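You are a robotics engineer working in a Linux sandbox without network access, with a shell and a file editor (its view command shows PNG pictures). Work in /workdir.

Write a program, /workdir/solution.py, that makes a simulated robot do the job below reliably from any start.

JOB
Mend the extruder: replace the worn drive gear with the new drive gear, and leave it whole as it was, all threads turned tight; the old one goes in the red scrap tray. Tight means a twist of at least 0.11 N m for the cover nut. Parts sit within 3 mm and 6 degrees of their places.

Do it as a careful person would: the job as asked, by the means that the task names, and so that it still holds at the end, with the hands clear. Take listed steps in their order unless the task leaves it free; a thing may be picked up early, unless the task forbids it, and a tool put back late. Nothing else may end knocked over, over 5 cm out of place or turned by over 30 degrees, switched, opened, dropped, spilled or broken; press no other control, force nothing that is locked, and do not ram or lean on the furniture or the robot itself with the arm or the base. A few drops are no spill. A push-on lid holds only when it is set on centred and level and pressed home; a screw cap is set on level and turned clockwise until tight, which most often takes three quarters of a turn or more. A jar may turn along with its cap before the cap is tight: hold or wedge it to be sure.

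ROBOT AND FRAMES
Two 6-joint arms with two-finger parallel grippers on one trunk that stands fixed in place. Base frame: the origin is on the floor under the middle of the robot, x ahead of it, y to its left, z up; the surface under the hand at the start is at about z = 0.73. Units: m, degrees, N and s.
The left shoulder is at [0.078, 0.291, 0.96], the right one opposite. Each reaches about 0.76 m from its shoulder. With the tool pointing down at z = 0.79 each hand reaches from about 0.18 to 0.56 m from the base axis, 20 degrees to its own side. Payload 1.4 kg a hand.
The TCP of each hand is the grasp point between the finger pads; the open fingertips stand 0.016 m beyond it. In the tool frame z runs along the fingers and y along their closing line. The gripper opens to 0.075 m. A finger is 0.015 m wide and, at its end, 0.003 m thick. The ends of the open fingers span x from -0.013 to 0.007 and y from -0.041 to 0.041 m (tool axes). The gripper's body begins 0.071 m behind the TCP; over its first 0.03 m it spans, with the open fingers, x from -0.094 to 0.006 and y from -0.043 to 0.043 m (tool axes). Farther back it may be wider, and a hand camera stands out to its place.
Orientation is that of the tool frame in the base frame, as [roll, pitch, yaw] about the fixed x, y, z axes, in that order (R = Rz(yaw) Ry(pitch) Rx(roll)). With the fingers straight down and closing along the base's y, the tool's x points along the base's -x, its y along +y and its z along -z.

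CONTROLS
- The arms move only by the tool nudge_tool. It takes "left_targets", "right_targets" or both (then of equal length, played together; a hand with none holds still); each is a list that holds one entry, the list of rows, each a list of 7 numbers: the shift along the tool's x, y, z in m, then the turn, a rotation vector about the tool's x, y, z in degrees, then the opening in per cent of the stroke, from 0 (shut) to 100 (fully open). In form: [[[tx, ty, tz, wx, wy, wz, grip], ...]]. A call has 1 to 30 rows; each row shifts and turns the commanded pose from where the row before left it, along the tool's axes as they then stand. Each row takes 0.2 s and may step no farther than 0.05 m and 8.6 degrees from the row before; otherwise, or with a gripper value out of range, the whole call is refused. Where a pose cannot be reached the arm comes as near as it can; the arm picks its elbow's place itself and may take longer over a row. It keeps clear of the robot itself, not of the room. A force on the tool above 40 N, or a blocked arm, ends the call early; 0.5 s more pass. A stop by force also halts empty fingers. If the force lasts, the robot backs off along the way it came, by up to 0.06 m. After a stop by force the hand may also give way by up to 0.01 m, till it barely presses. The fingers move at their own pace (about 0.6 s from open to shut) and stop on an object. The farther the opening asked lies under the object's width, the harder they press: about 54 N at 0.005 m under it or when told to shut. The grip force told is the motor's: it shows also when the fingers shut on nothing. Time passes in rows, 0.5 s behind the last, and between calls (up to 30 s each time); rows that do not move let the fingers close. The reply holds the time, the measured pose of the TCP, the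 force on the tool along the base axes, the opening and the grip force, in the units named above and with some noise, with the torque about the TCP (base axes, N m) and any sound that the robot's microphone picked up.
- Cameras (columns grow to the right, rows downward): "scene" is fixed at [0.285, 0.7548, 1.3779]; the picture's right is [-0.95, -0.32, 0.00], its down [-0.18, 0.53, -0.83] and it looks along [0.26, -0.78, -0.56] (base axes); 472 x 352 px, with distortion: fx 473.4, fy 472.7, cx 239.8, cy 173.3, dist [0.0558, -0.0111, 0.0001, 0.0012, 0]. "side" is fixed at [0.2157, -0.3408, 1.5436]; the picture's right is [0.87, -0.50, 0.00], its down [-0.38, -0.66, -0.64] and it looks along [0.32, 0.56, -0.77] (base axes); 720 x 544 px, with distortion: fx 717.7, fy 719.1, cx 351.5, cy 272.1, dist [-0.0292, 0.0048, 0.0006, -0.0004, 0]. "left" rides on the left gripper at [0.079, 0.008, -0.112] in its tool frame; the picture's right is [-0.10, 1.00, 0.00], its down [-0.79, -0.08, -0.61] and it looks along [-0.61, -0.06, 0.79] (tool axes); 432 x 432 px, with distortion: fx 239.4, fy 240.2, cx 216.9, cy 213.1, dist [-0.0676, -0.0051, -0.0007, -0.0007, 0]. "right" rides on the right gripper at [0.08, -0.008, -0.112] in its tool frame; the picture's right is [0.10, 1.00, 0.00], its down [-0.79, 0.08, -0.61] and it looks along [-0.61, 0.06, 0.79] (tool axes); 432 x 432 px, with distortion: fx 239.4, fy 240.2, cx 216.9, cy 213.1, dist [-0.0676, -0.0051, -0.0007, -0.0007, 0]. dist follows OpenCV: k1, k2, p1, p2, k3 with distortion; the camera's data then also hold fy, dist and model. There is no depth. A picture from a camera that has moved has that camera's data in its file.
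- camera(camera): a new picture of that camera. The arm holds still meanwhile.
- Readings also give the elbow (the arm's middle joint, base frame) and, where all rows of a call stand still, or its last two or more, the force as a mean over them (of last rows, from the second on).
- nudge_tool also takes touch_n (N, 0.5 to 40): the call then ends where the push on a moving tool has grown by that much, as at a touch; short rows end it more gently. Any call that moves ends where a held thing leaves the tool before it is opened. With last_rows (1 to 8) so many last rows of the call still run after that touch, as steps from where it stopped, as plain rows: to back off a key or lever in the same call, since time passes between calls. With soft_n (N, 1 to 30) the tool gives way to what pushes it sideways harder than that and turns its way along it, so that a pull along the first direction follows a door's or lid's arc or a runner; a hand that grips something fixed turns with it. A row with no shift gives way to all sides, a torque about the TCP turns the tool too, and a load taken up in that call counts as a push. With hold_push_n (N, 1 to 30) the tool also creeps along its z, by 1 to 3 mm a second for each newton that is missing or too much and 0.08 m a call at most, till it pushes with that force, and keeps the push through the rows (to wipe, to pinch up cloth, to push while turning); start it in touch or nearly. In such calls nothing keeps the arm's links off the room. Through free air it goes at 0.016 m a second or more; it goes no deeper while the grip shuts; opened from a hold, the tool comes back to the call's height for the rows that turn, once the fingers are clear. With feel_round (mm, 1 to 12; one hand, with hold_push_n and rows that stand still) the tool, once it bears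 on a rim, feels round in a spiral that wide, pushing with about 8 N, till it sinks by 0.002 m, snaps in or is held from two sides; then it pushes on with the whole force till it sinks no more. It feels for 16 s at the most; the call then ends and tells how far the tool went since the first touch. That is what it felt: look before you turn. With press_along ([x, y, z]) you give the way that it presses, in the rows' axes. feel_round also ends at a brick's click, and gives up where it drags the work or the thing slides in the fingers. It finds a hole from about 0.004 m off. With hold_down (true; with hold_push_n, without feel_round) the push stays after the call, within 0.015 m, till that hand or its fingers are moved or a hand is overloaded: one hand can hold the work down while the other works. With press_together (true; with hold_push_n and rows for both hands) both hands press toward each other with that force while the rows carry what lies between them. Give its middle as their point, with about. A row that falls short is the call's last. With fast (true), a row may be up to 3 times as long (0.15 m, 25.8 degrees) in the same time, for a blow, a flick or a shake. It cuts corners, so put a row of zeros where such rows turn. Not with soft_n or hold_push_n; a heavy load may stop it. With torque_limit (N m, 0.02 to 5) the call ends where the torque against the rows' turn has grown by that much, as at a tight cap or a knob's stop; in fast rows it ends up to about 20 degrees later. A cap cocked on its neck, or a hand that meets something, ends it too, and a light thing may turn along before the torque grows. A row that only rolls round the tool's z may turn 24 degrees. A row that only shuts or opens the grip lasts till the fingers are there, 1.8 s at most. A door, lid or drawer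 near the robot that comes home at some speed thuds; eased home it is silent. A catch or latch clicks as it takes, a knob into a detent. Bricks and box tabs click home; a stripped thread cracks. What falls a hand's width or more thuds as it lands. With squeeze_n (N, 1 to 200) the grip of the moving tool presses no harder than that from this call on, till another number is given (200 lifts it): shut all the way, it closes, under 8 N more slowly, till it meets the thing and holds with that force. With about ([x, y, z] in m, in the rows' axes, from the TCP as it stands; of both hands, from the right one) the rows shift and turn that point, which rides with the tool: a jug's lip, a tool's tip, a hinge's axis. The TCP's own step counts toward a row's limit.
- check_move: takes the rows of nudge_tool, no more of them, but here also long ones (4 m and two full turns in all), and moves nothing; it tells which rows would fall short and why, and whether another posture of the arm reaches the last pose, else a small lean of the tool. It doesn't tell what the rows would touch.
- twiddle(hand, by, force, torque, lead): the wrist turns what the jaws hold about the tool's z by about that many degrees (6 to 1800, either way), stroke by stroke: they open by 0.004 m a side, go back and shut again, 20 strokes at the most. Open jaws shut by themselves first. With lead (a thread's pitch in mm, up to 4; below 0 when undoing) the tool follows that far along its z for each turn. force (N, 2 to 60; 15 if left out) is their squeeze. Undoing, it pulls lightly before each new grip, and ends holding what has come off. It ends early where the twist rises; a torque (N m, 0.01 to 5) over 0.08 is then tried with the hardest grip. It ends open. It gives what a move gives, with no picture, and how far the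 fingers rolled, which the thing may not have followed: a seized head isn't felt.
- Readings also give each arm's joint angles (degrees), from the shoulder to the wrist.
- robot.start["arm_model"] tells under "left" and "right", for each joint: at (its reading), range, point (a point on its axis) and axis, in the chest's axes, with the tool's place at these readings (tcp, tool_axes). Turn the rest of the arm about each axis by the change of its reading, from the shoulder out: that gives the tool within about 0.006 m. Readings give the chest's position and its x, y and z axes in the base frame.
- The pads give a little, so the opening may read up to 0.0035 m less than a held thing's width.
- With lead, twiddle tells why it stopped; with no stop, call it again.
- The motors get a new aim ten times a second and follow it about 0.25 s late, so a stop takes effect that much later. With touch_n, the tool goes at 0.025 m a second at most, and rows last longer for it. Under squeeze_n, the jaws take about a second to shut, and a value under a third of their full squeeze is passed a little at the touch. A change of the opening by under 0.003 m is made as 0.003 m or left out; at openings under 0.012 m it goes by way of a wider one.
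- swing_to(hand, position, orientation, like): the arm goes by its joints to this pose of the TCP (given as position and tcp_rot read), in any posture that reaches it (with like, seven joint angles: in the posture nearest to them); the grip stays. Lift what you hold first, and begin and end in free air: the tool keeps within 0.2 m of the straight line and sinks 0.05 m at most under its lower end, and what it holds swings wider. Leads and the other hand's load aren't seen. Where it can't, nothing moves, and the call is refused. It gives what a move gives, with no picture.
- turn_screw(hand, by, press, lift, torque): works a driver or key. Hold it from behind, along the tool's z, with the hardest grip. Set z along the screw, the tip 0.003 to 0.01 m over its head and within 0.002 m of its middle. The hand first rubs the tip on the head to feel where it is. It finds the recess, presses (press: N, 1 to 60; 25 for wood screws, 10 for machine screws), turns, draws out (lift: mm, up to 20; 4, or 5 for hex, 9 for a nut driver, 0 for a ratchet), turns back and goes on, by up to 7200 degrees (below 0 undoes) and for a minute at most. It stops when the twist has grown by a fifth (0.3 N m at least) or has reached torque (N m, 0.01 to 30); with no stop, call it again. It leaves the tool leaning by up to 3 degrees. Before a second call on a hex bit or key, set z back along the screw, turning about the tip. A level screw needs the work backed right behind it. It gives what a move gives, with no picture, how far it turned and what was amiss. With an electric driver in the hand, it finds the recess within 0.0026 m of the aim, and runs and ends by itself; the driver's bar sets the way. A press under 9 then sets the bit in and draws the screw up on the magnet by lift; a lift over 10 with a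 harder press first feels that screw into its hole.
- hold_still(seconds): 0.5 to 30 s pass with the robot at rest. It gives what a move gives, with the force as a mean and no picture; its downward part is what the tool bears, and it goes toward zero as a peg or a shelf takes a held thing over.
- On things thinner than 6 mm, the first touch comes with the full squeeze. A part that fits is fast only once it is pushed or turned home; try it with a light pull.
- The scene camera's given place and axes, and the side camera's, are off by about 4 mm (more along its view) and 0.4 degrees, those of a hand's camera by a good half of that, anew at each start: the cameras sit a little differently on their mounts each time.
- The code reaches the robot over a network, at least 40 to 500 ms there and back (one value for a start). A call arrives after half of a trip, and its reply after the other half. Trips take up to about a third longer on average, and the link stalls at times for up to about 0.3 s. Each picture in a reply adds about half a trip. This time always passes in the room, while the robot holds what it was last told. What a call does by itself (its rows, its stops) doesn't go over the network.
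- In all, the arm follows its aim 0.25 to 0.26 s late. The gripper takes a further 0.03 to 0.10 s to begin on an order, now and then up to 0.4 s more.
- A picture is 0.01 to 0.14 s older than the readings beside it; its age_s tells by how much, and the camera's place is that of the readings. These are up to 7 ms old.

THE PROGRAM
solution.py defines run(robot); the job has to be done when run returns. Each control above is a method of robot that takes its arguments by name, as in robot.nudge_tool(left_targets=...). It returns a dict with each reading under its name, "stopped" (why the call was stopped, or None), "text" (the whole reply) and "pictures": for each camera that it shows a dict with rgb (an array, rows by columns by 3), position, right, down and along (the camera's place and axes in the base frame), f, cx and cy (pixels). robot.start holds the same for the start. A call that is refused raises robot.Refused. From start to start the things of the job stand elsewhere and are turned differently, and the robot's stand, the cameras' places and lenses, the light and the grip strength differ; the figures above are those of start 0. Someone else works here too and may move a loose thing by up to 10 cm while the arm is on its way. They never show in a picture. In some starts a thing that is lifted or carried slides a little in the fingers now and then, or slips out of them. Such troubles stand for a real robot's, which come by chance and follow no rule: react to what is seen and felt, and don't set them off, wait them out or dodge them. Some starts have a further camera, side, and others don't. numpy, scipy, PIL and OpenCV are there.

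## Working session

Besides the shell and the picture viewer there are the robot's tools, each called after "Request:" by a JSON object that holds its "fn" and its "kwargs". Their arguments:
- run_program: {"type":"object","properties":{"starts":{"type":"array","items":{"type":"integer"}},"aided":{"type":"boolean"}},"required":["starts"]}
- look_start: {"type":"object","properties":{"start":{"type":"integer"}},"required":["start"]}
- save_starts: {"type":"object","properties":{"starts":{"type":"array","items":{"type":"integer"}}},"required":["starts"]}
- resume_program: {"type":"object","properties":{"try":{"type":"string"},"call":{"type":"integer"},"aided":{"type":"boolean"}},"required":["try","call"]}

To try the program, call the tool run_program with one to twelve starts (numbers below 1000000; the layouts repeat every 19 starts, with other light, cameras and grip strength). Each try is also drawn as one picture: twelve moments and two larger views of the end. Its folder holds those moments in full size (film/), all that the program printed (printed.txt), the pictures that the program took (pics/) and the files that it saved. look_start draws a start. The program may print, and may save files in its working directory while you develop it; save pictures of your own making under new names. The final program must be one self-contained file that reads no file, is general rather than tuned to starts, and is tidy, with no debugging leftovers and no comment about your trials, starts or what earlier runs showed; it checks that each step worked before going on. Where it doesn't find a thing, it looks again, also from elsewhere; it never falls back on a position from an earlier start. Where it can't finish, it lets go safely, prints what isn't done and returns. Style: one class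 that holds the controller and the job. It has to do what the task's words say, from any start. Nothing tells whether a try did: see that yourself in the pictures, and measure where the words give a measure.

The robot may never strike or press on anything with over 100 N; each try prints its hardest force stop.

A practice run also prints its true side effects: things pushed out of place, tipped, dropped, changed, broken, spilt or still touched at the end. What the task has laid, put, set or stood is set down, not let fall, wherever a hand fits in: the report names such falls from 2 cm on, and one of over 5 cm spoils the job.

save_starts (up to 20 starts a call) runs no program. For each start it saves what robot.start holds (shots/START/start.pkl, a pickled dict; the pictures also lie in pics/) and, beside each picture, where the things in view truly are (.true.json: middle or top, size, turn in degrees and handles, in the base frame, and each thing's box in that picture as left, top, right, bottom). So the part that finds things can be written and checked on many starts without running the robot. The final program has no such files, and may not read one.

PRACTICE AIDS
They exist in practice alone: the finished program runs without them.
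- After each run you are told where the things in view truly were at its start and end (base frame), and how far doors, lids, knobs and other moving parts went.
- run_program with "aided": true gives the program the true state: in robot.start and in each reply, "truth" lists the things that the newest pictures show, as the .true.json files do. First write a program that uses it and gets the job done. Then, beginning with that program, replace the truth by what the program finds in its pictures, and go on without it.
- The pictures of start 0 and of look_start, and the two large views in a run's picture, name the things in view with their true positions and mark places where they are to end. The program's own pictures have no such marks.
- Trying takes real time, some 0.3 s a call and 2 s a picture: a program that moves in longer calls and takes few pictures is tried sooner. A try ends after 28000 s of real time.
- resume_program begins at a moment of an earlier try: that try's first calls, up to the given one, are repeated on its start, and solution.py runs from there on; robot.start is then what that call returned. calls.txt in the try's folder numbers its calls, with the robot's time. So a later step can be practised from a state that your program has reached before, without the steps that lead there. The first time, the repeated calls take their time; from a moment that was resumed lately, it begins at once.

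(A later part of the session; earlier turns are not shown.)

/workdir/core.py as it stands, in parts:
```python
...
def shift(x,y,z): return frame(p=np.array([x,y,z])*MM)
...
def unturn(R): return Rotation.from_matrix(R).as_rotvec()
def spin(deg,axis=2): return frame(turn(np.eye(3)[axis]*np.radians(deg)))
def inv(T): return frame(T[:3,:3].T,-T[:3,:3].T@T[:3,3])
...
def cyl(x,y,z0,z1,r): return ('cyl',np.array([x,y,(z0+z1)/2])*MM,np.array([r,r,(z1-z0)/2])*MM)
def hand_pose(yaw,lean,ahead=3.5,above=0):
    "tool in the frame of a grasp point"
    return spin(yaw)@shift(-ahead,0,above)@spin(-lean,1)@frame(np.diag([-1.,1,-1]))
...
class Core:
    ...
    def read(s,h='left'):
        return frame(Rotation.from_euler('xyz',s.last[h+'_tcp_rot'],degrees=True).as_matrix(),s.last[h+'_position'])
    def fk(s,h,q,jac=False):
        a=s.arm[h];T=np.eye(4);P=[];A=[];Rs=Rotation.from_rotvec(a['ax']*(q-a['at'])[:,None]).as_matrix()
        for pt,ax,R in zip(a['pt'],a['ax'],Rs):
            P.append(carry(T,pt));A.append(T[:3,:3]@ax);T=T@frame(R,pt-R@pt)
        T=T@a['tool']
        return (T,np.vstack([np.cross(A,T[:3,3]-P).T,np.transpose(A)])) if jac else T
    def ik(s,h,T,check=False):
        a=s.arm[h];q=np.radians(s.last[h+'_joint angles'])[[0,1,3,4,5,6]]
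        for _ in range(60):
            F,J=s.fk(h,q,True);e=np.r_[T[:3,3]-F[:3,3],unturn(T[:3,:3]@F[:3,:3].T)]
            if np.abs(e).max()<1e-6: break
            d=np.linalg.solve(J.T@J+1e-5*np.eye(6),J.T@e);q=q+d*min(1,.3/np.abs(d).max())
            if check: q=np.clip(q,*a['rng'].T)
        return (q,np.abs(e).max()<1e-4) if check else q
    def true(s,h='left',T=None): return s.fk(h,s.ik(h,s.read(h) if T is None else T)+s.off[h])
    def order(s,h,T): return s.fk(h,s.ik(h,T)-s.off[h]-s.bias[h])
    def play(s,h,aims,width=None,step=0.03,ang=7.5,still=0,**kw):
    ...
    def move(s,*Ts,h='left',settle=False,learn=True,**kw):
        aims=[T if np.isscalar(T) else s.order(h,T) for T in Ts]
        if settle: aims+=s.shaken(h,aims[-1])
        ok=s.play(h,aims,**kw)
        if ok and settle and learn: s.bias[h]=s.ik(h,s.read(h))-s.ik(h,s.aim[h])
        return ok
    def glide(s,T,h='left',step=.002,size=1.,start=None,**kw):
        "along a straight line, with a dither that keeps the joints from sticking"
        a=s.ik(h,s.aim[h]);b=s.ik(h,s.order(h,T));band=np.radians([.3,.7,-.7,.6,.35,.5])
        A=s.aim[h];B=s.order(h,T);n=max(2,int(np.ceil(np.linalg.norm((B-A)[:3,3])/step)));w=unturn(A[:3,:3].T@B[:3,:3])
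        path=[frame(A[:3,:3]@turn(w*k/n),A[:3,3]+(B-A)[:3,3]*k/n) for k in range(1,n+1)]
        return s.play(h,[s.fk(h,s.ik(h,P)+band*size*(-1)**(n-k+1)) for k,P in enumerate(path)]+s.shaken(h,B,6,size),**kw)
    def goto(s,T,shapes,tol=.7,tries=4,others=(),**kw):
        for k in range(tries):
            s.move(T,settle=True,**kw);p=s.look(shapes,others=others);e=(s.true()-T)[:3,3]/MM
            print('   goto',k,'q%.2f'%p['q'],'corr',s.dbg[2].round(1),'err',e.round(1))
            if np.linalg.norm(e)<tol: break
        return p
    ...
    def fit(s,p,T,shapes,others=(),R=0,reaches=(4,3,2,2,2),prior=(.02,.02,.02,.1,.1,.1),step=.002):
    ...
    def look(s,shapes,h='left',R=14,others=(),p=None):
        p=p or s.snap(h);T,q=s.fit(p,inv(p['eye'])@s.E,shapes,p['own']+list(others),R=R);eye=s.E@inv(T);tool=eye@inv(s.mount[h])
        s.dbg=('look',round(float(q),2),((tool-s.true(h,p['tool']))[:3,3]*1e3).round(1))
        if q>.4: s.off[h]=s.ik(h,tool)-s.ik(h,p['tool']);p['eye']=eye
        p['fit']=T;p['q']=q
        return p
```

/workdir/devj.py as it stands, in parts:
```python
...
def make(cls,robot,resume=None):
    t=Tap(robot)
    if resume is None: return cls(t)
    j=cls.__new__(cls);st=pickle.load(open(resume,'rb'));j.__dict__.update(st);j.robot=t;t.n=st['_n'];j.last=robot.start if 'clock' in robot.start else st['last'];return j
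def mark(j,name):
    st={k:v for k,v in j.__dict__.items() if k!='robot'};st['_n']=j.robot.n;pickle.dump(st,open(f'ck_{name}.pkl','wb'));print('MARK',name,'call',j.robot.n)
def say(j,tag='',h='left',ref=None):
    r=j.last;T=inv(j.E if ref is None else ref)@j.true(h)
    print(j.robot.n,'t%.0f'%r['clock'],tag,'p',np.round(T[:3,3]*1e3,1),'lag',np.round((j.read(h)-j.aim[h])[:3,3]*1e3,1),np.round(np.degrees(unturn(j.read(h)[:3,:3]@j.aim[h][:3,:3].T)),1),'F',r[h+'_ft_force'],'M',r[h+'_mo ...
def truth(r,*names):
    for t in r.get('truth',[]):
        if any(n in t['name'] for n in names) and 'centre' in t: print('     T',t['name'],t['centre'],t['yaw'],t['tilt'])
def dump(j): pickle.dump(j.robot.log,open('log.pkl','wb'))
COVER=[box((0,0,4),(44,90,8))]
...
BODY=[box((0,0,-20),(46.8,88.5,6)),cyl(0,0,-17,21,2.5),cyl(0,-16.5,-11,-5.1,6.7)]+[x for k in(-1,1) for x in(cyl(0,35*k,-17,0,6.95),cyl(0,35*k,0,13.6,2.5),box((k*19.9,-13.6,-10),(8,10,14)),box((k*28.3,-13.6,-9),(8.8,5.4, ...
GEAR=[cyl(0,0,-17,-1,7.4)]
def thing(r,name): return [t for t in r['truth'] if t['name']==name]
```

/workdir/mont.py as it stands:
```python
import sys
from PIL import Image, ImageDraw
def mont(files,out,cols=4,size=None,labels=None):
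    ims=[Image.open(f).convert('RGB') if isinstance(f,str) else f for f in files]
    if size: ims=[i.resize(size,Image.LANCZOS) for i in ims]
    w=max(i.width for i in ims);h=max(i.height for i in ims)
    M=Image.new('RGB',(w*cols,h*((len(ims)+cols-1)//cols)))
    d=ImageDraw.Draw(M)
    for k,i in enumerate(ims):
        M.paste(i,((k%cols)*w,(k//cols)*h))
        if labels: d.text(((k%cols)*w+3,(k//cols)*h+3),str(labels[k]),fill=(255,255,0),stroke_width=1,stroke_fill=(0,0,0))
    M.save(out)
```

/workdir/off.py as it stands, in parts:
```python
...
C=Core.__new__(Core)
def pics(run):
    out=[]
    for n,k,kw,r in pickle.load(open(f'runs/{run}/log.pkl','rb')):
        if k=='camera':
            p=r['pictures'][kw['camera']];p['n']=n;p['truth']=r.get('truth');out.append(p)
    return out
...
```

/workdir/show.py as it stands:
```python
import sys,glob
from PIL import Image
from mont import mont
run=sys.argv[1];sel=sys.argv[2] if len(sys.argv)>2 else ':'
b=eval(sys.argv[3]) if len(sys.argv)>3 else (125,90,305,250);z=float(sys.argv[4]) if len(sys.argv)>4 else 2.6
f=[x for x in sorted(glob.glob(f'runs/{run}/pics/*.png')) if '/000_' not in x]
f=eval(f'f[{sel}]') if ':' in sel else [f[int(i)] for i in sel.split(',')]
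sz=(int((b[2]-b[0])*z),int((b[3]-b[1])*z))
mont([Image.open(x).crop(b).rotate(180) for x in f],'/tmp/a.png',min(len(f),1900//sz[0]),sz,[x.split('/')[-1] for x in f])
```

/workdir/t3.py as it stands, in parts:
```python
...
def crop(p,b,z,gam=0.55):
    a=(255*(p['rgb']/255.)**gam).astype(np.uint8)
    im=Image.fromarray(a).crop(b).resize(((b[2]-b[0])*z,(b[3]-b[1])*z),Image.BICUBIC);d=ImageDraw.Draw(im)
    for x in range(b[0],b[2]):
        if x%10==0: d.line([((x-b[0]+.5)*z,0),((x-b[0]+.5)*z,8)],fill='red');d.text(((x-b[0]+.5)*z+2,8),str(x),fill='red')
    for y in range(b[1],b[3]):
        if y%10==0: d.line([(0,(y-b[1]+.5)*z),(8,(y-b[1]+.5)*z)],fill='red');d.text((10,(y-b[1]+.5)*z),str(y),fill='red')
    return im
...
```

```bash
cd /workdir && cat > solution.py <<'EOF'
import sys; sys.path.insert(0,'/workdir')
from devj import *
def run(robot):
    j=make(Core,robot,'/workdir/runs/013_start0/ck_wornup.pkl');h='left'
    T=j.order(h,j.E@shift(0,0,75)@hand_pose(-90,20));q=j.ik(h,T);band=np.radians([.3,.7,-.7,.6,.35,.5])
    def lag(): return np.degrees(j.ik(h,j.read())-q)
    # the band of each joint
    for sg in (1,-1):
        j.play(h,[j.fk(h,q+sg*band*4),T],step=.004);print('slow',sg,lag())
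    for name,b,n,size,rep in (('a',band,10,1.4,1),('b',band,10,2.,1),('c',band,14,2.6,1),('d',band,8,1.4,2),('e',np.abs(band),10,2.,1),('f',band*[1,1,1,-1,1,1],10,2.,1)):
        R=[];P=[]
        for d in ((0,0,10),(0,0,-10),(10,10,0),(-10,-10,0)):
            j.play(h,[shift(*d)@T,shift(*d)@T,T]+[j.fk(h,q+b*size*(1-k/n)*(-1)**k) for k in range(n) for _ in range(rep)]+[T],step=.05,ang=8.5)
            R.append(lag());P.append((j.read()-T)[:3,3]*1e3)
        print(name,'mean',np.mean(R,0),'ptp',np.ptp(R,axis=0),'mm',np.ptp(P,axis=0))
EOF
```

```text
(no output)
```

Request:
{"fn": "resume_program", "kwargs": {"try": "013_start0", "call": 261}}

```text
start 0: the program ran to its end; ended at 644 s after 26 calls; force stops 0; side effects: ex worn is still touched; picture: runs/014_start0/film.png
truly, at the start (base frame, m): new drive gear middle [0.47, -0.035, 0.747], turned -105.0 degrees; extruder cover middle [0.525, 0.13, 0.804], turned -90.0 degrees; cover nut middle [0.525, 0.165, 0.815], turned -90.0 degrees; cover nut middle [0.525, 0.095, 0.815], turned -90.0 degrees; feed wheel middle [0.525, 0.13, 0.819], turned -90.0 degrees; red scrap tray top [0.577, -0.01, 0.743], turned 153.0 degrees; extruder body middle [0.525, 0.13, 0.78], turned -90.0 degrees; printer repair board middle [0.535, 0.13, 0.741], turned -90.0 degrees; scrap tray middle [0.577, -0.01, 0.75], turned 153.0 degrees
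truly, at the end (base frame, m): new drive gear middle [0.47, -0.035, 0.747], turned -105.0 degrees; extruder cover middle [0.572, 0.291, 0.743], turned 0.0 degrees; cover nut middle [0.497, 0.312, 0.746], turned -102.0 degrees; cover nut middle [0.496, 0.361, 0.746], turned 158.0 degrees; feed wheel middle [0.498, 0.26, 0.745], turned -55.0 degrees; worn drive gear middle [0.522, 0.127, 0.855], turned -104.0 degrees; red scrap tray top [0.577, -0.01, 0.743], turned 153.0 degrees; extruder body middle [0.525, 0.13, 0.78], turned -90.0 degrees; printer repair board middle [0.535, 0.13, 0.741], turned -90.0 degrees; scrap tray middle [0.577, -0.01, 0.75], turned 153.0 degrees; extruder leaflet middle [0.806, 0.156, 0.863], turned -94.0 degrees; yellow bench cloth middle [0.606, -0.333, 0.749], its own corners [[0.542, -0.266, 0.739], [0.591, -0.337, 0.73], [0.579, -0.379, 0.742], [0.66, -0.262, 0.731]], 25% lying open
slow 1 [ 0.46 -0.67  1.61  0.03  1.    0.54]
slow -1 [ 0.26 -2.35  2.9  -1.19  0.5   0.07]
a mean [ 0.33 -1.35  1.76 -0.24  0.78  0.39] ptp [0.1  0.37 0.78 0.57 0.24 0.36] mm [0.8 0.7 2.1]
b mean [ 0.29 -1.43  1.68 -0.18  0.73  0.4 ] ptp [0.12 0.79 1.81 1.21 0.14 0.22] mm [1.4 1.6 4.8]
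c mean [ 0.28 -1.61  1.96 -0.3   0.68  0.43] ptp [0.12 0.39 0.6  0.37 0.1  0.11] mm [0.9 0.6 1.6]
d mean [ 0.34 -1.59  1.81 -0.29  0.7   0.49] ptp [0.1  0.23 1.08 0.67 0.15 0.29] mm [1.1 1.3 3.5]
e mean [ 0.38 -1.39  1.67 -0.02  0.64  0.4 ] ptp [0.17 0.31 1.35 0.81 0.21 0.22] mm [2.6 0.7 5.7]
f mean [ 0.33 -1.64  2.43 -0.47  0.67  0.48] ptp [0.14 0.64 1.32 1.03 0.12 0.11] mm [0.8 0.9 2.3]
```

```bash
cd /workdir && ls runs/013_start0/pics | grep png | tr '\n' ' ' && python3 show.py 013_start0 '5,7,8,9,11,12' '(146,120,286,250)' 4.2
```

```text
296_left.png 300_left.png 302_left.png 304_left.png 306_left.png 308_left.png 310_left.png 312_left.png 314_left.png 317_left.png 320_left.png 323_left.png 326_left.png 328_left.png 
```

View /tmp/a.png

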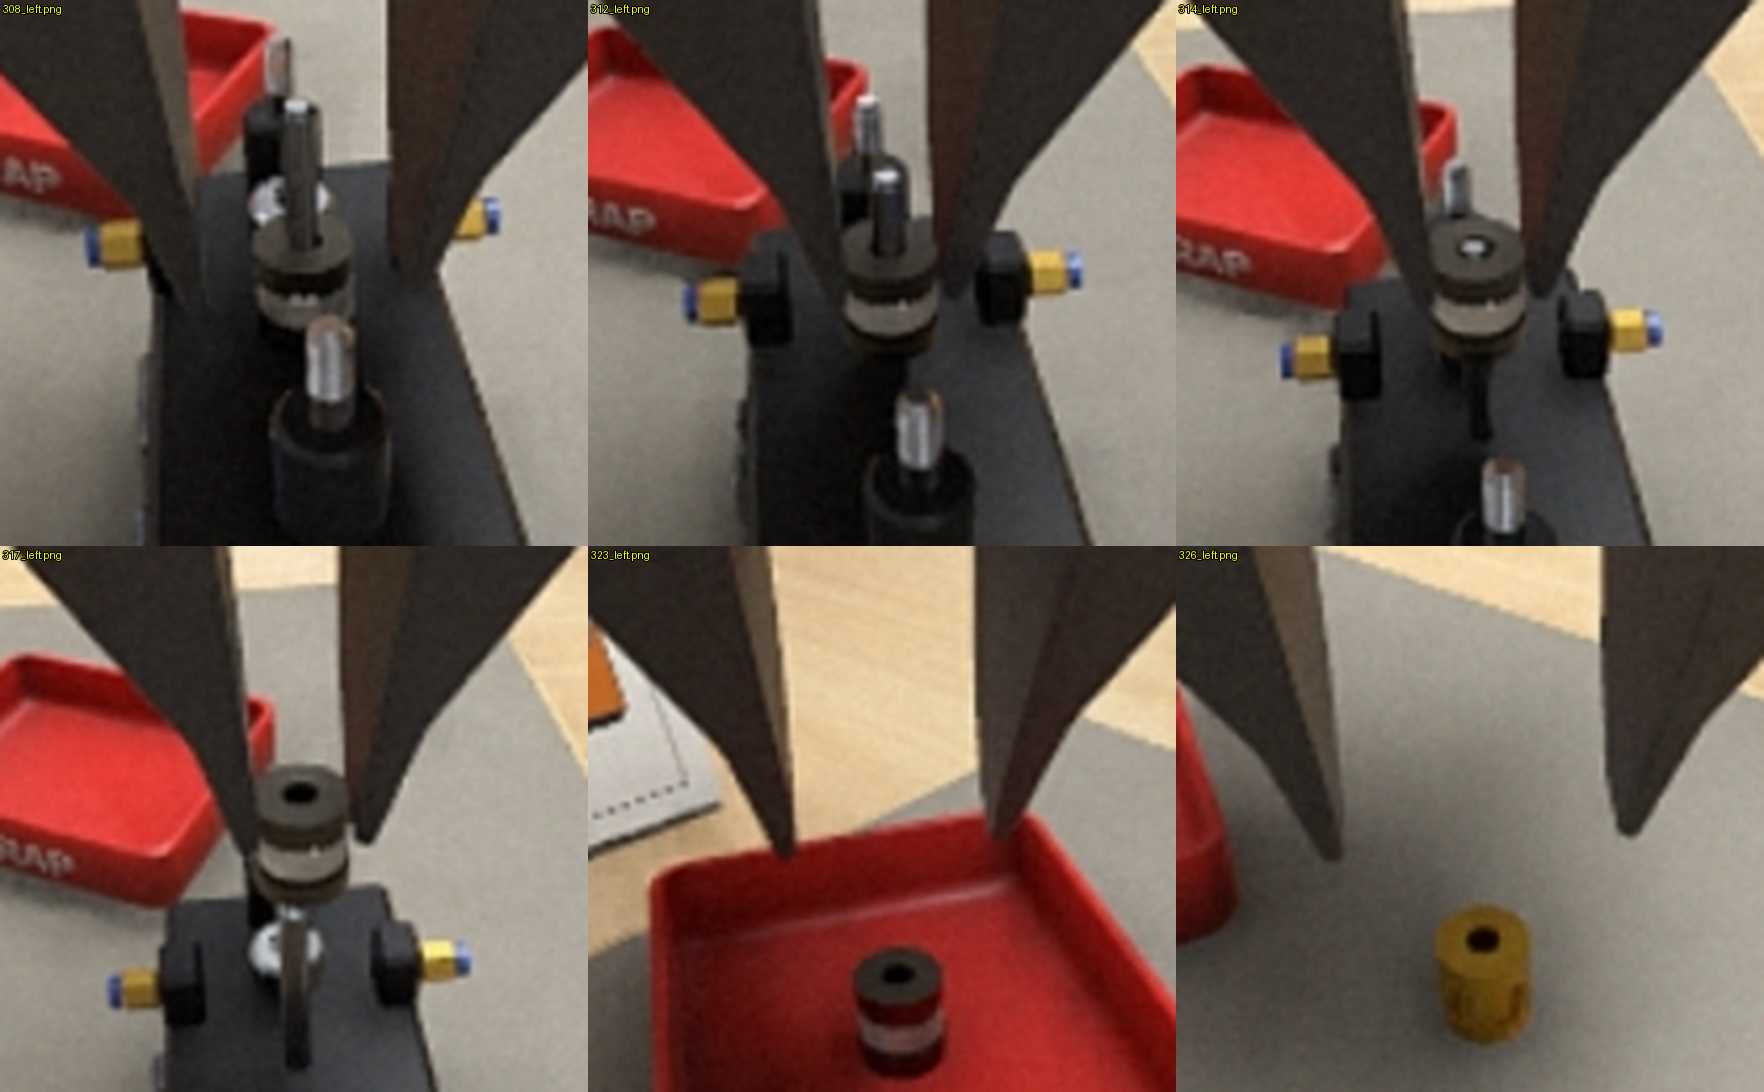

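```bash
cd /workdir && cat > solution.py <<'EOF'
import sys; sys.path.insert(0,'/workdir')
from devj import *
def run(robot):
    j=make(Core,robot,'/workdir/runs/013_start0/ck_wornup.pkl');h='left'
    k=make(Core,robot,'/workdir/runs/013_start0/ck_worn.pkl');k.last=pickle.load(open('/workdir/runs/013_start0/ck_worn.pkl','rb'))['last']
    G=inv(j.E)@k.true();print(G[:3,3]*1e3)
    g=lambda x,y,z:j.E@shift(x,y,z)@G
    for dx,dy in ((0,0),(1.5,0),(0,1.5),(-2,0),(0,-2),(2.5,0),(0,3)):
        held=[(inv(j.mount[h])@inv(G),GEAR)]
        j.glide(g(dx,dy,44))
        for _ in range(2):
            j.look(BODY,others=held);e=(j.true()-g(dx,dy,44))[:3,3]*1e3
            if np.hypot(*e[:2])<.6: break
            j.move(g(dx,dy,44),settle=True)
        e=(j.true()-g(0,0,0))[:3,3]*1e3
        j.glide(g(dx,dy,30),step=.001);j.look(BODY,others=held)
        print('TRY',dx,dy,'from',e.round(1),'to',((j.true()-g(0,0,0))[:3,3]*1e3).round(1),j.dbg,j.last['left_ft_force']);truth(j.last,'worn','body')
    dump(j)
EOF
python3 - <<'EOF'
s=open('/workdir/core.py').read()
s=s.replace("if ok and settle and learn: s.bias[h]=s.ik(h,s.read(h))-s.ik(h,s.aim[h])","if ok and settle and learn: s.bias[h]+=.7*(s.ik(h,s.read(h))-s.ik(h,s.aim[h])-s.bias[h])")
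s=s.replace("if np.linalg.norm(e)<tol: break","if np.hypot(*e[:2])<tol and abs(e[2])<2.5*tol: break")
open('/workdir/core.py','w').write(s)
EOF
```

```text
(no output)
```

Request:
{"fn": "resume_program", "kwargs": {"try": "013_start0", "call": 261, "aided": true}}

```text
start 0: the program ran to its end; ended at 645 s after 42 calls; force stops 0; side effects: ex worn is still touched; picture: runs/015_start0/film.png
truly, at the start (base frame, m): new drive gear middle [0.47, -0.035, 0.747], turned -105.0 degrees; extruder cover middle [0.525, 0.13, 0.804], turned -90.0 degrees; cover nut middle [0.525, 0.165, 0.815], turned -90.0 degrees; cover nut middle [0.525, 0.095, 0.815], turned -90.0 degrees; feed wheel middle [0.525, 0.13, 0.819], turned -90.0 degrees; red scrap tray top [0.577, -0.01, 0.743], turned 153.0 degrees; extruder body middle [0.525, 0.13, 0.78], turned -90.0 degrees; printer repair board middle [0.535, 0.13, 0.741], turned -90.0 degrees; scrap tray middle [0.577, -0.01, 0.75], turned 153.0 degrees
truly, at the end (base frame, m): new drive gear middle [0.47, -0.035, 0.747], turned -105.0 degrees; extruder cover middle [0.572, 0.291, 0.743], turned 0.0 degrees; cover nut middle [0.497, 0.312, 0.746], turned -102.0 degrees; cover nut middle [0.496, 0.361, 0.746], turned 158.0 degrees; feed wheel middle [0.498, 0.26, 0.745], turned -55.0 degrees; worn drive gear middle [0.527, 0.131, 0.83], turned -103.0 degrees; red scrap tray top [0.577, -0.01, 0.743], turned 153.0 degrees; extruder body middle [0.525, 0.13, 0.78], turned -90.0 degrees; printer repair board middle [0.535, 0.13, 0.741], turned -90.0 degrees; scrap tray middle [0.577, -0.01, 0.75], turned 153.0 degrees; extruder leaflet middle [0.806, 0.156, 0.863], turned -94.0 degrees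; yellow bench cloth middle [0.606, -0.333, 0.749], its own corners [[0.542, -0.266, 0.739], [0.591, -0.337, 0.73], [0.579, -0.379, 0.742], [0.66, -0.262, 0.731]], 25% lying open; pink screen cloth middle [0.605, 0.563, 0.751], its own corners [[0.566, 0.651, 0.732], [0.589, 0.56, 0.731], [0.641, 0.497, 0.731], [0.622, 0.595, 0.78]], 20% lying open
[-0.21  4.76  9.81]
TRY 0 0 from [ 0.5 -0.7 44.9] to [ 0.5 -0.2 31.3] ('look', 0.71, array([ 0.6, -0.1,  0.6])) [0.3, -0.1, -0.3]
     T worn drive gear [0.525, 0.129, 0.822] -103.0 2
     T extruder body [0.525, 0.13, 0.78] -90.0 0
TRY 1.5 0 from [ 1.1 -0.3 45.4] to [ 0.1  0.5 28.1] ('look', 0.69, array([ 0.3, -0.2,  0.2])) [0.6, -0.5, 0.7]
     T worn drive gear [0.525, 0.13, 0.818] -103.0 2
     T extruder body [0.525, 0.13, 0.78] -90.0 0
TRY 0 1.5 from [ 0.3  2.4 43.7] to [ 1.9  1.7 38.8] ('look', 0.68, array([ 0.1, -0.2,  0.1])) [1.3, -0.7, 4.2]
     T worn drive gear [0.527, 0.131, 0.83] -103.0 0
     T extruder body [0.525, 0.13, 0.78] -90.0 0
TRY -2 0 from [-2.  -0.4 44.9] to [-0.5  0.4 29.1] ('look', 0.7, array([0.4, 0. , 0.2])) [0.6, -0.5, 0.1]
     T worn drive gear [0.524, 0.13, 0.82] -103.0 1
     T extruder body [0.525, 0.13, 0.78] -90.0 0
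TRY 0 -2 from [-0.6 -1.7 42.8] to [ 1.6 -2.9 38.9] ('look', 0.7, array([ 0.3, -0.8,  0.5])) [-1.0, -0.3, 1.8]
     T worn drive gear [0.527, 0.126, 0.83] -103.0 1
     T extruder body [0.525, 0.13, 0.78] -90.0 0
TRY 2.5 0 from [ 2.9 -0.1 44.3] to [ 4.2  0.6 38.4] ('look', 0.7, array([0.4, 0.4, 0.2])) [-2.4, 0.0, 2.1]
     T worn drive gear [0.529, 0.13, 0.83] -103.0 1
     T extruder body [0.525, 0.13, 0.78] -90.0 0
TRY 0 3 from [ 0.6  2.9 46.1] to [ 1.6  2.5 38.8] ('look', 0.68, array([-0.1, -0.5,  0.9])) [1.2, 0.0, 3.6]
     T worn drive gear [0.527, 0.131, 0.83] -103.0 1
     T extruder body [0.525, 0.13, 0.78] -90.0 0
```

```bash
cd /workdir && cat > t9.py <<'EOF'
from off import *
from devj import *
ck=pickle.load(open('runs/013_start0/ck_worn.pkl','rb'));C.__dict__.update(ck);G=inv(C.E)@C.true();M=C.mount['left']
T0=inv(M)@inv(G)@shift(0,0,-17)
sh=[cyl(0,0,0,16,7.5),cyl(0,0,15.99,16,2.8)]
for p in pics('013_start0')[6:11]+pics('015_start0')[::2]:
    T,q=C.fit(p,T0,sh,p['own'],reaches=(3,2,2,2),prior=(.001,.004,.004,.04,.02,1),step=.001)
    D=inv(T0)@T;print(p['n'],'q%.2f'%q,D[:3,3]*1e3,np.degrees(unturn(D[:3,:3]))[:2])
EOF
python3 t9.py; python3 - <<'EOF'
import sys; sys.path.insert(0,'/workdir')
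import os; os.chdir('/workdir')
from PIL import Image
import glob
from mont import mont
f=[sorted(glob.glob('runs/007_start0/pics/*.png'))[k] for k in (-1,)]+[sorted(glob.glob('runs/010_start0/pics/*.png'))[-1],'runs/011_start0/pics/253_left.png','runs/011_start0/pics/257_left.png','runs/009_start0/pics/197_left.png']+sorted(glob.glob('runs/006_start0/pics/*left.png'))[2:5]
print(f)
mont([Image.open(x).crop((171,150,251,240)).rotate(180) for x in f],'/tmp/a.png',4,(440,495))
EOF
```

```text
257 q0.70 [-0.    0.93  0.57] [0.91 0.08]
259 q0.71 [-0.2   0.73  0.59] [0.29 0.22]
261 q0.98 [-0.2  -0.01 -0.07] [0.5  0.28]
264 q0.98 [-0.16  0.55  0.56] [-0.6   0.36]
267 q0.26 [-0.2   0.92 -0.11] [ 0.91 -0.15]
263 q0.94 [-0.22  0.35  0.24] [0.25 0.4 ]
268 q0.91 [-0.16 -0.26 -0.1 ] [-0.29  0.18]
272 q0.86 [-0.09  0.5   0.48] [-0.24  0.21]
276 q0.99 [-0.3  -1.   -0.81] [0.21 0.45]
281 q0.94 [-0.23 -0.24  0.07] [-0.68  0.47]
285 q0.91 [0.47 2.09 1.74] [ 0.4  -1.13]
289 q0.92 [-0.31 -1.08 -0.66] [-0.33  0.34]
294 q0.96 [-0.26  0.16  0.26] [0.28 0.56]
298 q0.96 [-0.31  0.    0.15] [0.29 0.41]
303 q0.93 [-0.24  0.25  0.25] [0.56 0.43]
['runs/007_start0/pics/083_left.png', 'runs/010_start0/pics/244_left.png', 'runs/011_start0/pics/253_left.png', 'runs/011_start0/pics/257_left.png', 'runs/009_start0/pics/197_left.png', 'runs/006_start0/pics/006_left.png', 'runs/006_start0/pics/009_left.png', 'runs/006_start0/pics/011_left.png']
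```

View /tmp/a.png

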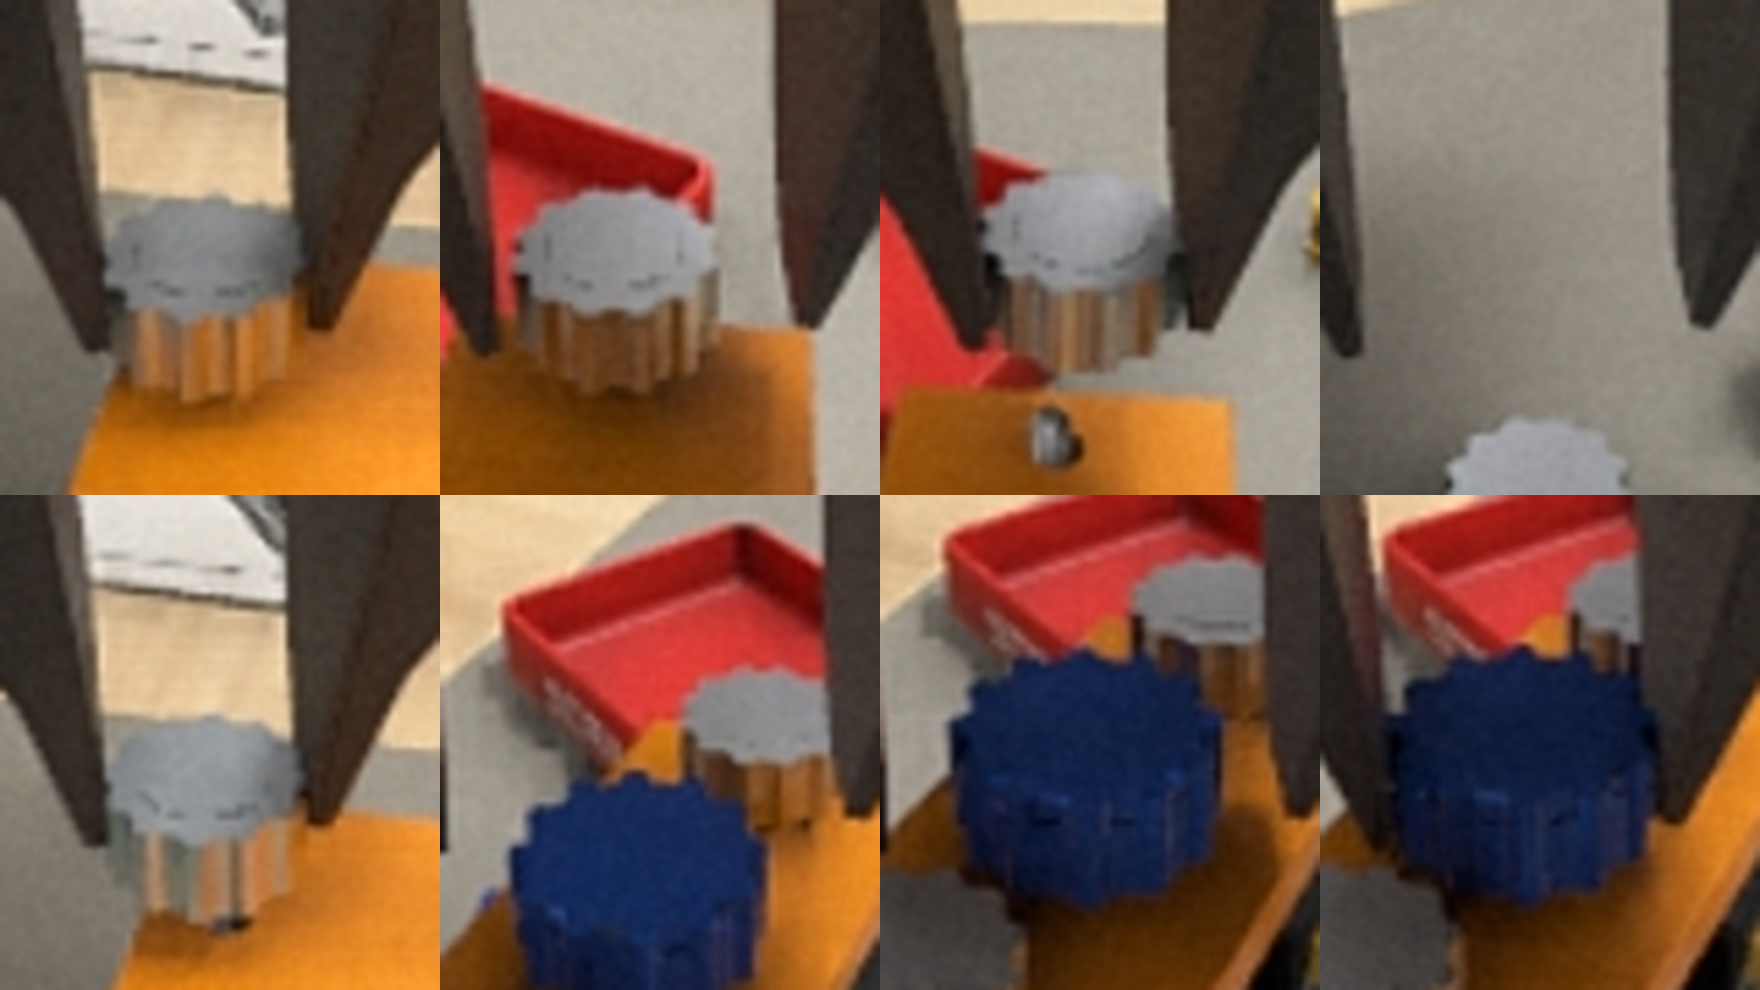

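```bash
cd /workdir && cat > solution.py <<'EOF'
import sys; sys.path.insert(0,'/workdir')
from devj import *
def run(robot):
    j=make(Core,robot,'/workdir/runs/010_start0/ck_freeB.pkl');h='left'
    N=j.E@shift(0,-35,4.5)
    j.goto(N@shift(0,0,27)@hand_pose(-40,20),COVER)
    j.move(18,squeeze_n=25);j.look(COVER);print(j.dbg);say(j,'shut',ref=N);truth(j.last,'nut','body')
    G=inv(N)@j.true();j.G=G
    g=lambda x,y,z:N@shift(x,y,z)@G
    mark(j,'heldB')
    for dx,dy in ((0,0),(1.5,0),(0,1.5),(-2,0),(0,-2),(2.5,0),(0,3),(-3.5,0)):
        held=[(inv(j.mount[h])@inv(G),[cyl(0,0,8,22,11.5)])]
        j.glide(g(dx,dy,9))
        for _ in range(2):
            j.look(COVER,others=held);e=(j.true()-g(dx,dy,9))[:3,3]*1e3
            if np.hypot(*e[:2])<.6: break
            j.move(g(dx,dy,9),settle=True)
        e=(j.true()-g(0,0,0))[:3,3]*1e3
        j.glide(g(dx,dy,-5),step=.001);j.look(COVER,others=held)
        print('TRY',dx,dy,'from',e.round(1),'to',((j.true()-g(0,0,0))[:3,3]*1e3).round(1),j.dbg,j.last['left_ft_force'],[l for l in j.last['text'].split('\n') if 'heard' in l],[(t['centre'],t['tilt']) for t in thing(j.last,'cover nut')[-1:]+thing(j.last,'extruder cover')])
    dump(j)
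EOF
```

```text
(no output)
```

Request:
{"fn": "resume_program", "kwargs": {"try": "010_start0", "call": 198, "aided": true}}

```text
start 0: the program ran to its end; ended at 539 s after 63 calls; force stops 0; side effects: ex nut1 is still touched; picture: runs/016_start0/film.png
truly, at the start (base frame, m): new drive gear middle [0.47, -0.035, 0.747], turned -105.0 degrees; extruder cover middle [0.525, 0.13, 0.804], turned -90.0 degrees; cover nut middle [0.525, 0.165, 0.815], turned -90.0 degrees; cover nut middle [0.525, 0.095, 0.815], turned -90.0 degrees; feed wheel middle [0.525, 0.13, 0.819], turned -90.0 degrees; red scrap tray top [0.577, -0.01, 0.743], turned 153.0 degrees; extruder body middle [0.525, 0.13, 0.78], turned -90.0 degrees; printer repair board middle [0.535, 0.13, 0.741], turned -90.0 degrees; scrap tray middle [0.577, -0.01, 0.75], turned 153.0 degrees
truly, at the end (base frame, m): new drive gear middle [0.47, -0.035, 0.747], turned -105.0 degrees; extruder cover middle [0.525, 0.129, 0.805], turned -91.0 degrees; cover nut middle [0.496, 0.312, 0.746], turned -102.0 degrees; cover nut middle [0.525, 0.094, 0.82], turned 95.0 degrees; feed wheel middle [0.498, 0.26, 0.745], turned -55.0 degrees; red scrap tray top [0.577, -0.01, 0.743], turned 153.0 degrees; extruder body middle [0.525, 0.129, 0.781], turned -90.0 degrees; printer repair board middle [0.535, 0.13, 0.741], turned -90.0 degrees; scrap tray middle [0.577, -0.01, 0.75], turned 153.0 degrees; extruder leaflet middle [0.806, 0.156, 0.863], turned -94.0 degrees; yellow bench cloth middle [0.606, -0.333, 0.749], its own corners [[0.542, -0.266, 0.739], [0.591, -0.337, 0.73], [0.579, -0.379, 0.742], [0.66, -0.262, 0.731]], 25% lying open
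   goto 0 q0.88 corr [ 3.3 -0.6  2.9] err [-0.9  0.7  5.1]
   goto 1 q0.85 corr [-0.6  1.  -2.6] err [-2.2  2.1 -3.1]
   goto 2 q0.86 corr [-0.3 -0.5  0.4] err [-0.1  0.   1.4]
('look', 0.87, array([-0.3,  0.4,  1.9]))
206 t405 shut p [-3.3  2.4 30.1] lag [-3.8  1.8  2. ] [ 0.7 -0.1  0.1] F [0.6, 0.0, -0.4] M [-0.02, -0.01, -0.02] w 0.0216 20.8  
     T cover nut [0.497, 0.312, 0.746] -102.0 0
     T cover nut [0.524, 0.095, 0.82] 100.0 0
     T extruder body [0.525, 0.13, 0.78] -90.0 0
MARK heldB call 206
TRY 0 0 from [0.7 0.1 9.4] to [-0.9  0.9  0.5] ('look', 0.94, array([-2.2,  0.3,  2.1])) [1.9, -0.5, 1.6] [] [([0.525, 0.095, 0.82], 0), ([0.526, 0.129, 0.805], 0)]
TRY 1.5 0 from [ 1.3 -0.9  7.6] to [ 4.7 -0.7  1.1] ('look', 0.97, array([ 1.5,  2. , -0.3])) [2.4, -0.5, 0.4] [] [([0.53, 0.095, 0.823], 4), ([0.525, 0.13, 0.804], 0)]
TRY 0 1.5 from [ 0.9  0.7 11.9] to [-0.7 -0.6  1.2] ('look', 0.95, array([-1.4, -1.9,  2.3])) [-0.5, -0.5, 0.5] [] [([0.525, 0.096, 0.821], 1), ([0.525, 0.131, 0.805], 1)]
TRY -2 0 from [-1.4 -0.   8.7] to [-1.6  0.4  0.4] ('look', 0.92, array([-0.3,  2.2, -0.1])) [-0.1, -0.4, 2.2] [] [([0.524, 0.094, 0.82], 0), ([0.525, 0.129, 0.805], 0)]
TRY 0 -2 from [-0.1 -2.8  9.9] to [ 1.2 -3.1  2.4] ('look', 0.93, array([-0.3,  0. ,  0.6])) [0.2, -0.5, 1.1] [] [([0.527, 0.091, 0.822], 2), ([0.525, 0.13, 0.804], 0)]
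TRY 2.5 0 from [ 2.4 -0.8  9.5] to [ 4.1  0.5 -0.4] ('look', 0.98, array([ 0. ,  0.3, -0.1])) [-0.3, -0.1, 1.6] [] [([0.529, 0.095, 0.822], 2), ([0.525, 0.13, 0.804], 0)]
TRY 0 3 from [0.1 3.2 9.8] to [-0.1  3.5 -0.6] ('look', 0.92, array([-0.2, -0. ,  0.2])) [0.4, 0.0, 1.7] [] [([0.525, 0.098, 0.822], 3), ([0.525, 0.13, 0.804], 0)]
TRY -3.5 0 from [-4.6  0.4  5.5] to [-1.1  1.3  0.8] ('look', 0.92, array([-0. ,  1.9, -0.1])) [-0.1, 0.1, -0.4] [] [([0.525, 0.094, 0.82], 0), ([0.525, 0.129, 0.805], 0)]
```

```bash
cd /workdir && cat > solution.py <<'EOF'
import sys; sys.path.insert(0,'/workdir')
from devj import *
def run(robot):
    j=make(Core,robot,'/workdir/runs/016_start0/ck_heldB.pkl');h='left'
    N=j.E@shift(0,-35,4.5);G=j.G
    g=lambda yaw,z=0:N@shift(0,0,z)@spin(yaw+40)@G
    arc=lambda a,b,z,n=8:[g(y,z) for y in np.linspace(a,b,n+1)[1:]]
    tr=lambda:[(t['centre'],t['yaw'],t['tilt']) for t in thing(j.last,'cover nut')[-1:]+thing(j.last,'extruder cover')]
    def state(tag): j.look(COVER);print(tag,(inv(N)@j.true())[:3,3]*1e3,j.dbg,tr())
    j.move(*arc(-40,40,-2));state('ccw')
    j.glide(g(40,6));state('pull0')
    j.glide(g(40,-3));state('down')
    j.move(*arc(40,-80,-3));state('cw')
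    j.glide(g(-80,6));state('pull1')
    j.glide(g(-80,-1));state('down')
    mark(j,'started')
    for k in range(20):
        z=-1-min(k*.26,4.5)
        j.move(32,*arc(-80,40,z,6),18,fast=True,ang=24,squeeze_n=25)
        ok=j.move(*arc(40,-80,z,6),fast=True,ang=24) if k<13 else j.move(*arc(40,-80,z),torque_limit=.15)
        if k%3==0 or k>12: say(j,'stroke %d'%k,ref=N);print('    ',tr())
        if k==12: mark(j,'near')
        if not ok: break
    print(j.last['text'][:1500]);print(j.last['truth'])
    dump(j)
EOF
```

```text
(no output)
```

Request:
{"fn": "resume_program", "kwargs": {"try": "016_start0", "call": 206, "aided": true}}

```text
start 0: the program ran to its end; ended at 552 s after 50 calls; force stops 0; side effects: ex nut1 is still touched; picture: runs/017_start0/film.png
truly, at the start (base frame, m): new drive gear middle [0.47, -0.035, 0.747], turned -105.0 degrees; extruder cover middle [0.525, 0.13, 0.804], turned -90.0 degrees; cover nut middle [0.525, 0.165, 0.815], turned -90.0 degrees; cover nut middle [0.525, 0.095, 0.815], turned -90.0 degrees; feed wheel middle [0.525, 0.13, 0.819], turned -90.0 degrees; red scrap tray top [0.577, -0.01, 0.743], turned 153.0 degrees; extruder body middle [0.525, 0.13, 0.78], turned -90.0 degrees; printer repair board middle [0.535, 0.13, 0.741], turned -90.0 degrees; scrap tray middle [0.577, -0.01, 0.75], turned 153.0 degrees
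truly, at the end (base frame, m): new drive gear middle [0.47, -0.035, 0.747], turned -105.0 degrees; extruder cover middle [0.524, 0.13, 0.804], turned -91.0 degrees; cover nut middle [0.497, 0.312, 0.746], turned -102.0 degrees; cover nut middle [0.524, 0.095, 0.815], turned 42.0 degrees; feed wheel middle [0.498, 0.26, 0.745], turned -55.0 degrees; red scrap tray top [0.577, -0.01, 0.743], turned 152.0 degrees; extruder body middle [0.525, 0.13, 0.78], turned -90.0 degrees; printer repair board middle [0.535, 0.13, 0.741], turned -90.0 degrees; scrap tray middle [0.577, -0.01, 0.75], turned 152.0 degrees; extruder leaflet middle [0.806, 0.156, 0.863], turned -94.0 degrees; yellow bench cloth middle [0.606, -0.333, 0.749], its own corners [[0.542, -0.266, 0.739], [0.591, -0.337, 0.73], [0.579, -0.379, 0.742], [0.66, -0.262, 0.731]], 25% lying open
79.7, 14.4, -154.6]
left_ft_force: [0.3, 0.7, 1.1]
left_moment: [-0.02, -0.01, 0.01]
left_width: 0.0212
left_gripper_force: 26.8
left_joint angles: [23.8, 58.3, 0.0, 50.2, 62.2, 101.0, 48.4]
left_elbow: [0.284, 0.201, 1.099]
right_position: [0.2961, -0.2999, 0.9492]
right_tcp_rot: [180.0, -0.1, 179.9]
right_ft_force: [-0.4, 0.3, -0.3]
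right_moment: [-0.02, -0.03, -0.01]
right_width: 0.075
right_gripper_force: 0.1
right_joint angles: [0.0, 2.4, 0.0, 109.3, 68.5, 90.0, 0.1]
right_elbow: [0.091, -0.3001, 1.2241]
left joints allow a turn about the tool's z of: [170.0, -70.0]
chest position: [-0.0, -0.0001, 0.9602]
chest axes: [[1.0, 0.0, 0.0], [0.0, 1.0, 0.0], [0.0, 0.0, 1.0]]
stopped in row 4 (left hand): the torque grew by the amount asked; the commanded pose is now the measured one
[{'name': 'new drive gear', 'centre': [0.47, -0.035, 0.747], 'size': [0.015, 0.015, 0.016], 'yaw': -105.0, 'tilt': 0, 'foot_top_z': [0.739, 0.755]}, {'name': 'extruder cover', 'centre': [0.524, 0.13, 0.804], 'size': [0.09, 0.044, 0.008], 'yaw': -91.0, 'tilt': 0, 'foot_top_z': [0.8, 0.809]}, {'name': 'cover nut', 'centre': [0.497, 0.312, 0.746], 'size': [0.023, 0.023, 0.014], 'yaw': -102.0, 'tilt': 0, 'foot_top_z': [0.739, 0.753]}, {'name': 'cover nut', 'centre': [0.524, 0.095, 0.815], 'size': [0.023, 0.023, 0.014], 'yaw': 42.0, 'tilt': 0, 'foot_top_z': [0.808, 0.822]}, {'name': 'feed wheel', 'centre': [0.498, 0.26, 0.745], 'size': [0.03, 0.03, 0.013], 'yaw': -55.0, 'tilt': 0, 'foot_top_z': [0.739, 0.752]}, {'name': 'red scrap tray', 'top': [0.577, -0.01, 0.743], 'size': [0.09, 0.07], 'yaw': 152.0}, {'name': 'extruder body', 'centre': [0.525, 0.13, 0.78], 'size': [0.09, 0.066, 0.083], 'yaw': -90.0, 'tilt': 0, 'foot_top_z': [0.739, 0.822]}, {'name': 'printer repair board', 'centre': [0.535, 0.13, 0.741], 'size': [0.56, 0.24, 0.023], 'yaw': -90.0, 'tilt': 0, 'foot_top_z': [0.73, 0.753]}, {'name': 'scrap tray', 'centre': [0.577, -0.01, 0.75], 'size': [0.1, 0.08, 0.022], 'yaw': 152.0, 'tilt': 0, 'foot_top_z': [0.739, 0.761]}, {'name': 'extruder leaflet', 'centre': [0.806, 0.156, 0.863], 'size': [0.42, 0.193, 0.265], 'yaw': -94.0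, 'tilt': 0, 'foot_top_z': [0.73, 0.995]}, {'name': 'yellow bench cloth', 'centre': [0.606, -0.333, 0.749], 'corners': [[0.66, -0.262, 0.731], [0.534, -0.276, 0.731], [0.597, -0.441, 0.731], [0.703, -0.372, 0.737]], 'top_z': 0.791, 'own_corners': [[0.542, -0.266, 0.739], [0.591, -0.337, 0.73], [0.579, -0.379, 0.742], [0.66, -0.262, 0.731]], 'lies_open': 0.25}]
```

```bash
cd /workdir && grep -v '^left_\|^right_\|^chest\|^\[{' runs/017_start0/printed.txt | cut -c1-260
```

```text
ccw [-2.31 -1.67 27.41] ('look', 0.82, array([ 0.9,  1.4, -2.8])) [([0.525, 0.095, 0.821], 180.0, 2), ([0.524, 0.13, 0.804], -90.0, 0)]
pull0 [-5.96 -4.83 37.12] ('look', 0.9, array([-1.6, -1.2,  1.3])) [([0.522, 0.092, 0.828], -179.0, 2), ([0.524, 0.13, 0.804], -90.0, 0)]
down [-1.46 -2.62 28.54] ('look', 0.87, array([ 0.9,  0.3, -1.5])) [([0.525, 0.093, 0.822], -179.0, 1), ([0.524, 0.13, 0.804], -90.0, 0)]
cw [-1.92  1.79 29.27] ('look', 0.9, array([-1.1, -1.3,  0.7])) [([0.523, 0.092, 0.822], 59.0, 1), ([0.524, 0.13, 0.804], -90.0, 0)]
pull1 [-2.57  4.   37.9 ] ('look', 0.92, array([-0.2,  1.7,  0.1])) [([0.523, 0.095, 0.83], 59.0, 2), ([0.524, 0.13, 0.804], -90.0, 0)]
down [-0.86  3.57 26.94] ('look', 0.92, array([-0. , -0.9, -1.4])) [([0.525, 0.095, 0.82], 58.0, 0), ([0.524, 0.129, 0.805], -90.0, 0)]
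MARK started call 218
220 t437 stroke 0 p [ 0.5  4.3 31.4] lag [-1.3  2.   4.5] [ 1.2 -0.9  0.1] F [-5.4, 1.4, -1.6] M [0.0, -0.11, 0.08] w 0.0212 26.5  
     [([0.525, 0.095, 0.82], -63.0, 0), ([0.524, 0.13, 0.805], -91.0, 0)]
226 t452 stroke 3 p [ 0.2  3.2 29.9] lag [-1.6  0.9  3.7] [ 1.4 -0.8  0.2] F [-4.0, 0.4, -1.3] M [-0.05, -0.09, 0.0] w 0.0214 20.8  
     [([0.525, 0.095, 0.819], -64.0, 1), ([0.525, 0.13, 0.805], -91.0, 0)]
232 t469 stroke 6 p [ 1.2  3.9 30.1] lag [-0.5  1.6  4.7] [ 1.2 -1.1  0.2] F [3.1, -1.4, 2.5] M [0.1, -0.07, 0.05] w 0.0214 20.4  
     [([0.525, 0.095, 0.818], -64.0, 0), ([0.525, 0.13, 0.805], -91.0, 0)]
238 t485 stroke 9 p [ 0.9  4.7 29.1] lag [-0.7  2.3  4.5] [ 1.4 -1.2  0.3] F [-2.1, 0.7, 0.2] M [0.01, -0.08, 0.05] w 0.0212 26.3  
     [([0.525, 0.095, 0.818], -64.0, 0), ([0.524, 0.13, 0.805], -90.0, 0)]
244 t500 stroke 12 p [ 1.5  5.5 27.2] lag [-0.4  3.2  3.4] [ 1.6 -0.8  0.5] F [-3.7, 0.3, -1.9] M [0.0, -0.05, 0.07] w 0.0214 20.9  
     [([0.525, 0.096, 0.818], -64.0, 1), ([0.525, 0.131, 0.805], -90.0, 1)]
MARK near call 244
246 t509 stroke 13 p [ 1.6  3.6 28.1] lag [-0.3  1.5  4.5] [ 1.2 -0.8  0.5] F [4.2, -1.3, 0.7] M [0.03, -0.05, 0.04] w 0.0214 20.9  
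     [([0.525, 0.095, 0.817], 176.0, 0), ([0.524, 0.13, 0.805], -90.0, 0)]
248 t519 stroke 14 p [ 2.2  6.9 25.7] lag [0.3 4.7 2.3] [ 2.  -1.   0.6] F [-4.7, 1.8, -0.8] M [0.11, -0.14, 0.02] w 0.0215 20.9  
     [([0.527, 0.099, 0.82], 56.0, 3), ([0.526, 0.134, 0.806], -91.0, 3)]
250 t528 stroke 15 p [ 2.4  3.8 27.2] lag [0.  1.8 4.1] [ 1.3 -0.5  0.5] F [3.3, -1.6, -0.6] M [0.05, -0.04, 0.04] w 0.0214 20.5  
     [([0.525, 0.096, 0.817], -64.0, 1), ([0.525, 0.131, 0.805], -91.0, 1)]
252 t537 stroke 16 p [ 2.3  4.8 28. ] lag [0.2 2.7 5.2] [ 1.2 -0.8  0.7] F [2.6, -1.3, 0.3] M [0.06, -0.04, 0.05] w 0.0212 26.3  
     [([0.526, 0.096, 0.817], 176.0, 1), ([0.525, 0.132, 0.805], -91.0, 1)]
254 t547 stroke 17 p [ 2.6  4.1 26.7] lag [0.2 2.1 4.2] [ 1.1 -0.4  0.5] F [-3.6, 0.4, -1.6] M [0.02, -0.11, 0.05] w 0.0214 21.1  
     [([0.526, 0.097, 0.817], 56.0, 2), ([0.526, 0.132, 0.805], -91.0, 2)]
STOP stopped in row 4 (left hand): the torque grew by the amount asked; the commanded pose is now the measured one []
256 t552 stroke 18 p [-1.4 -1.6 27.5] lag [0. 0. 0.] [0. 0. 0.] F [0.3, 0.7, 1.1] M [-0.02, -0.01, 0.01] w 0.0212 26.8 stopped in row 4 (left hand): the torque grew by the amount asked; the commanded pose is now the measured one ['stopped in row 4 (left hand):
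     [([0.524, 0.095, 0.815], 42.0, 0), ([0.524, 0.13, 0.804], -91.0, 0)]
clock: 552.3
left joints allow a turn about the tool's z of: [170.0, -70.0]
stopped in row 4 (left hand): the torque grew by the amount asked; the commanded pose is now the measured one
```

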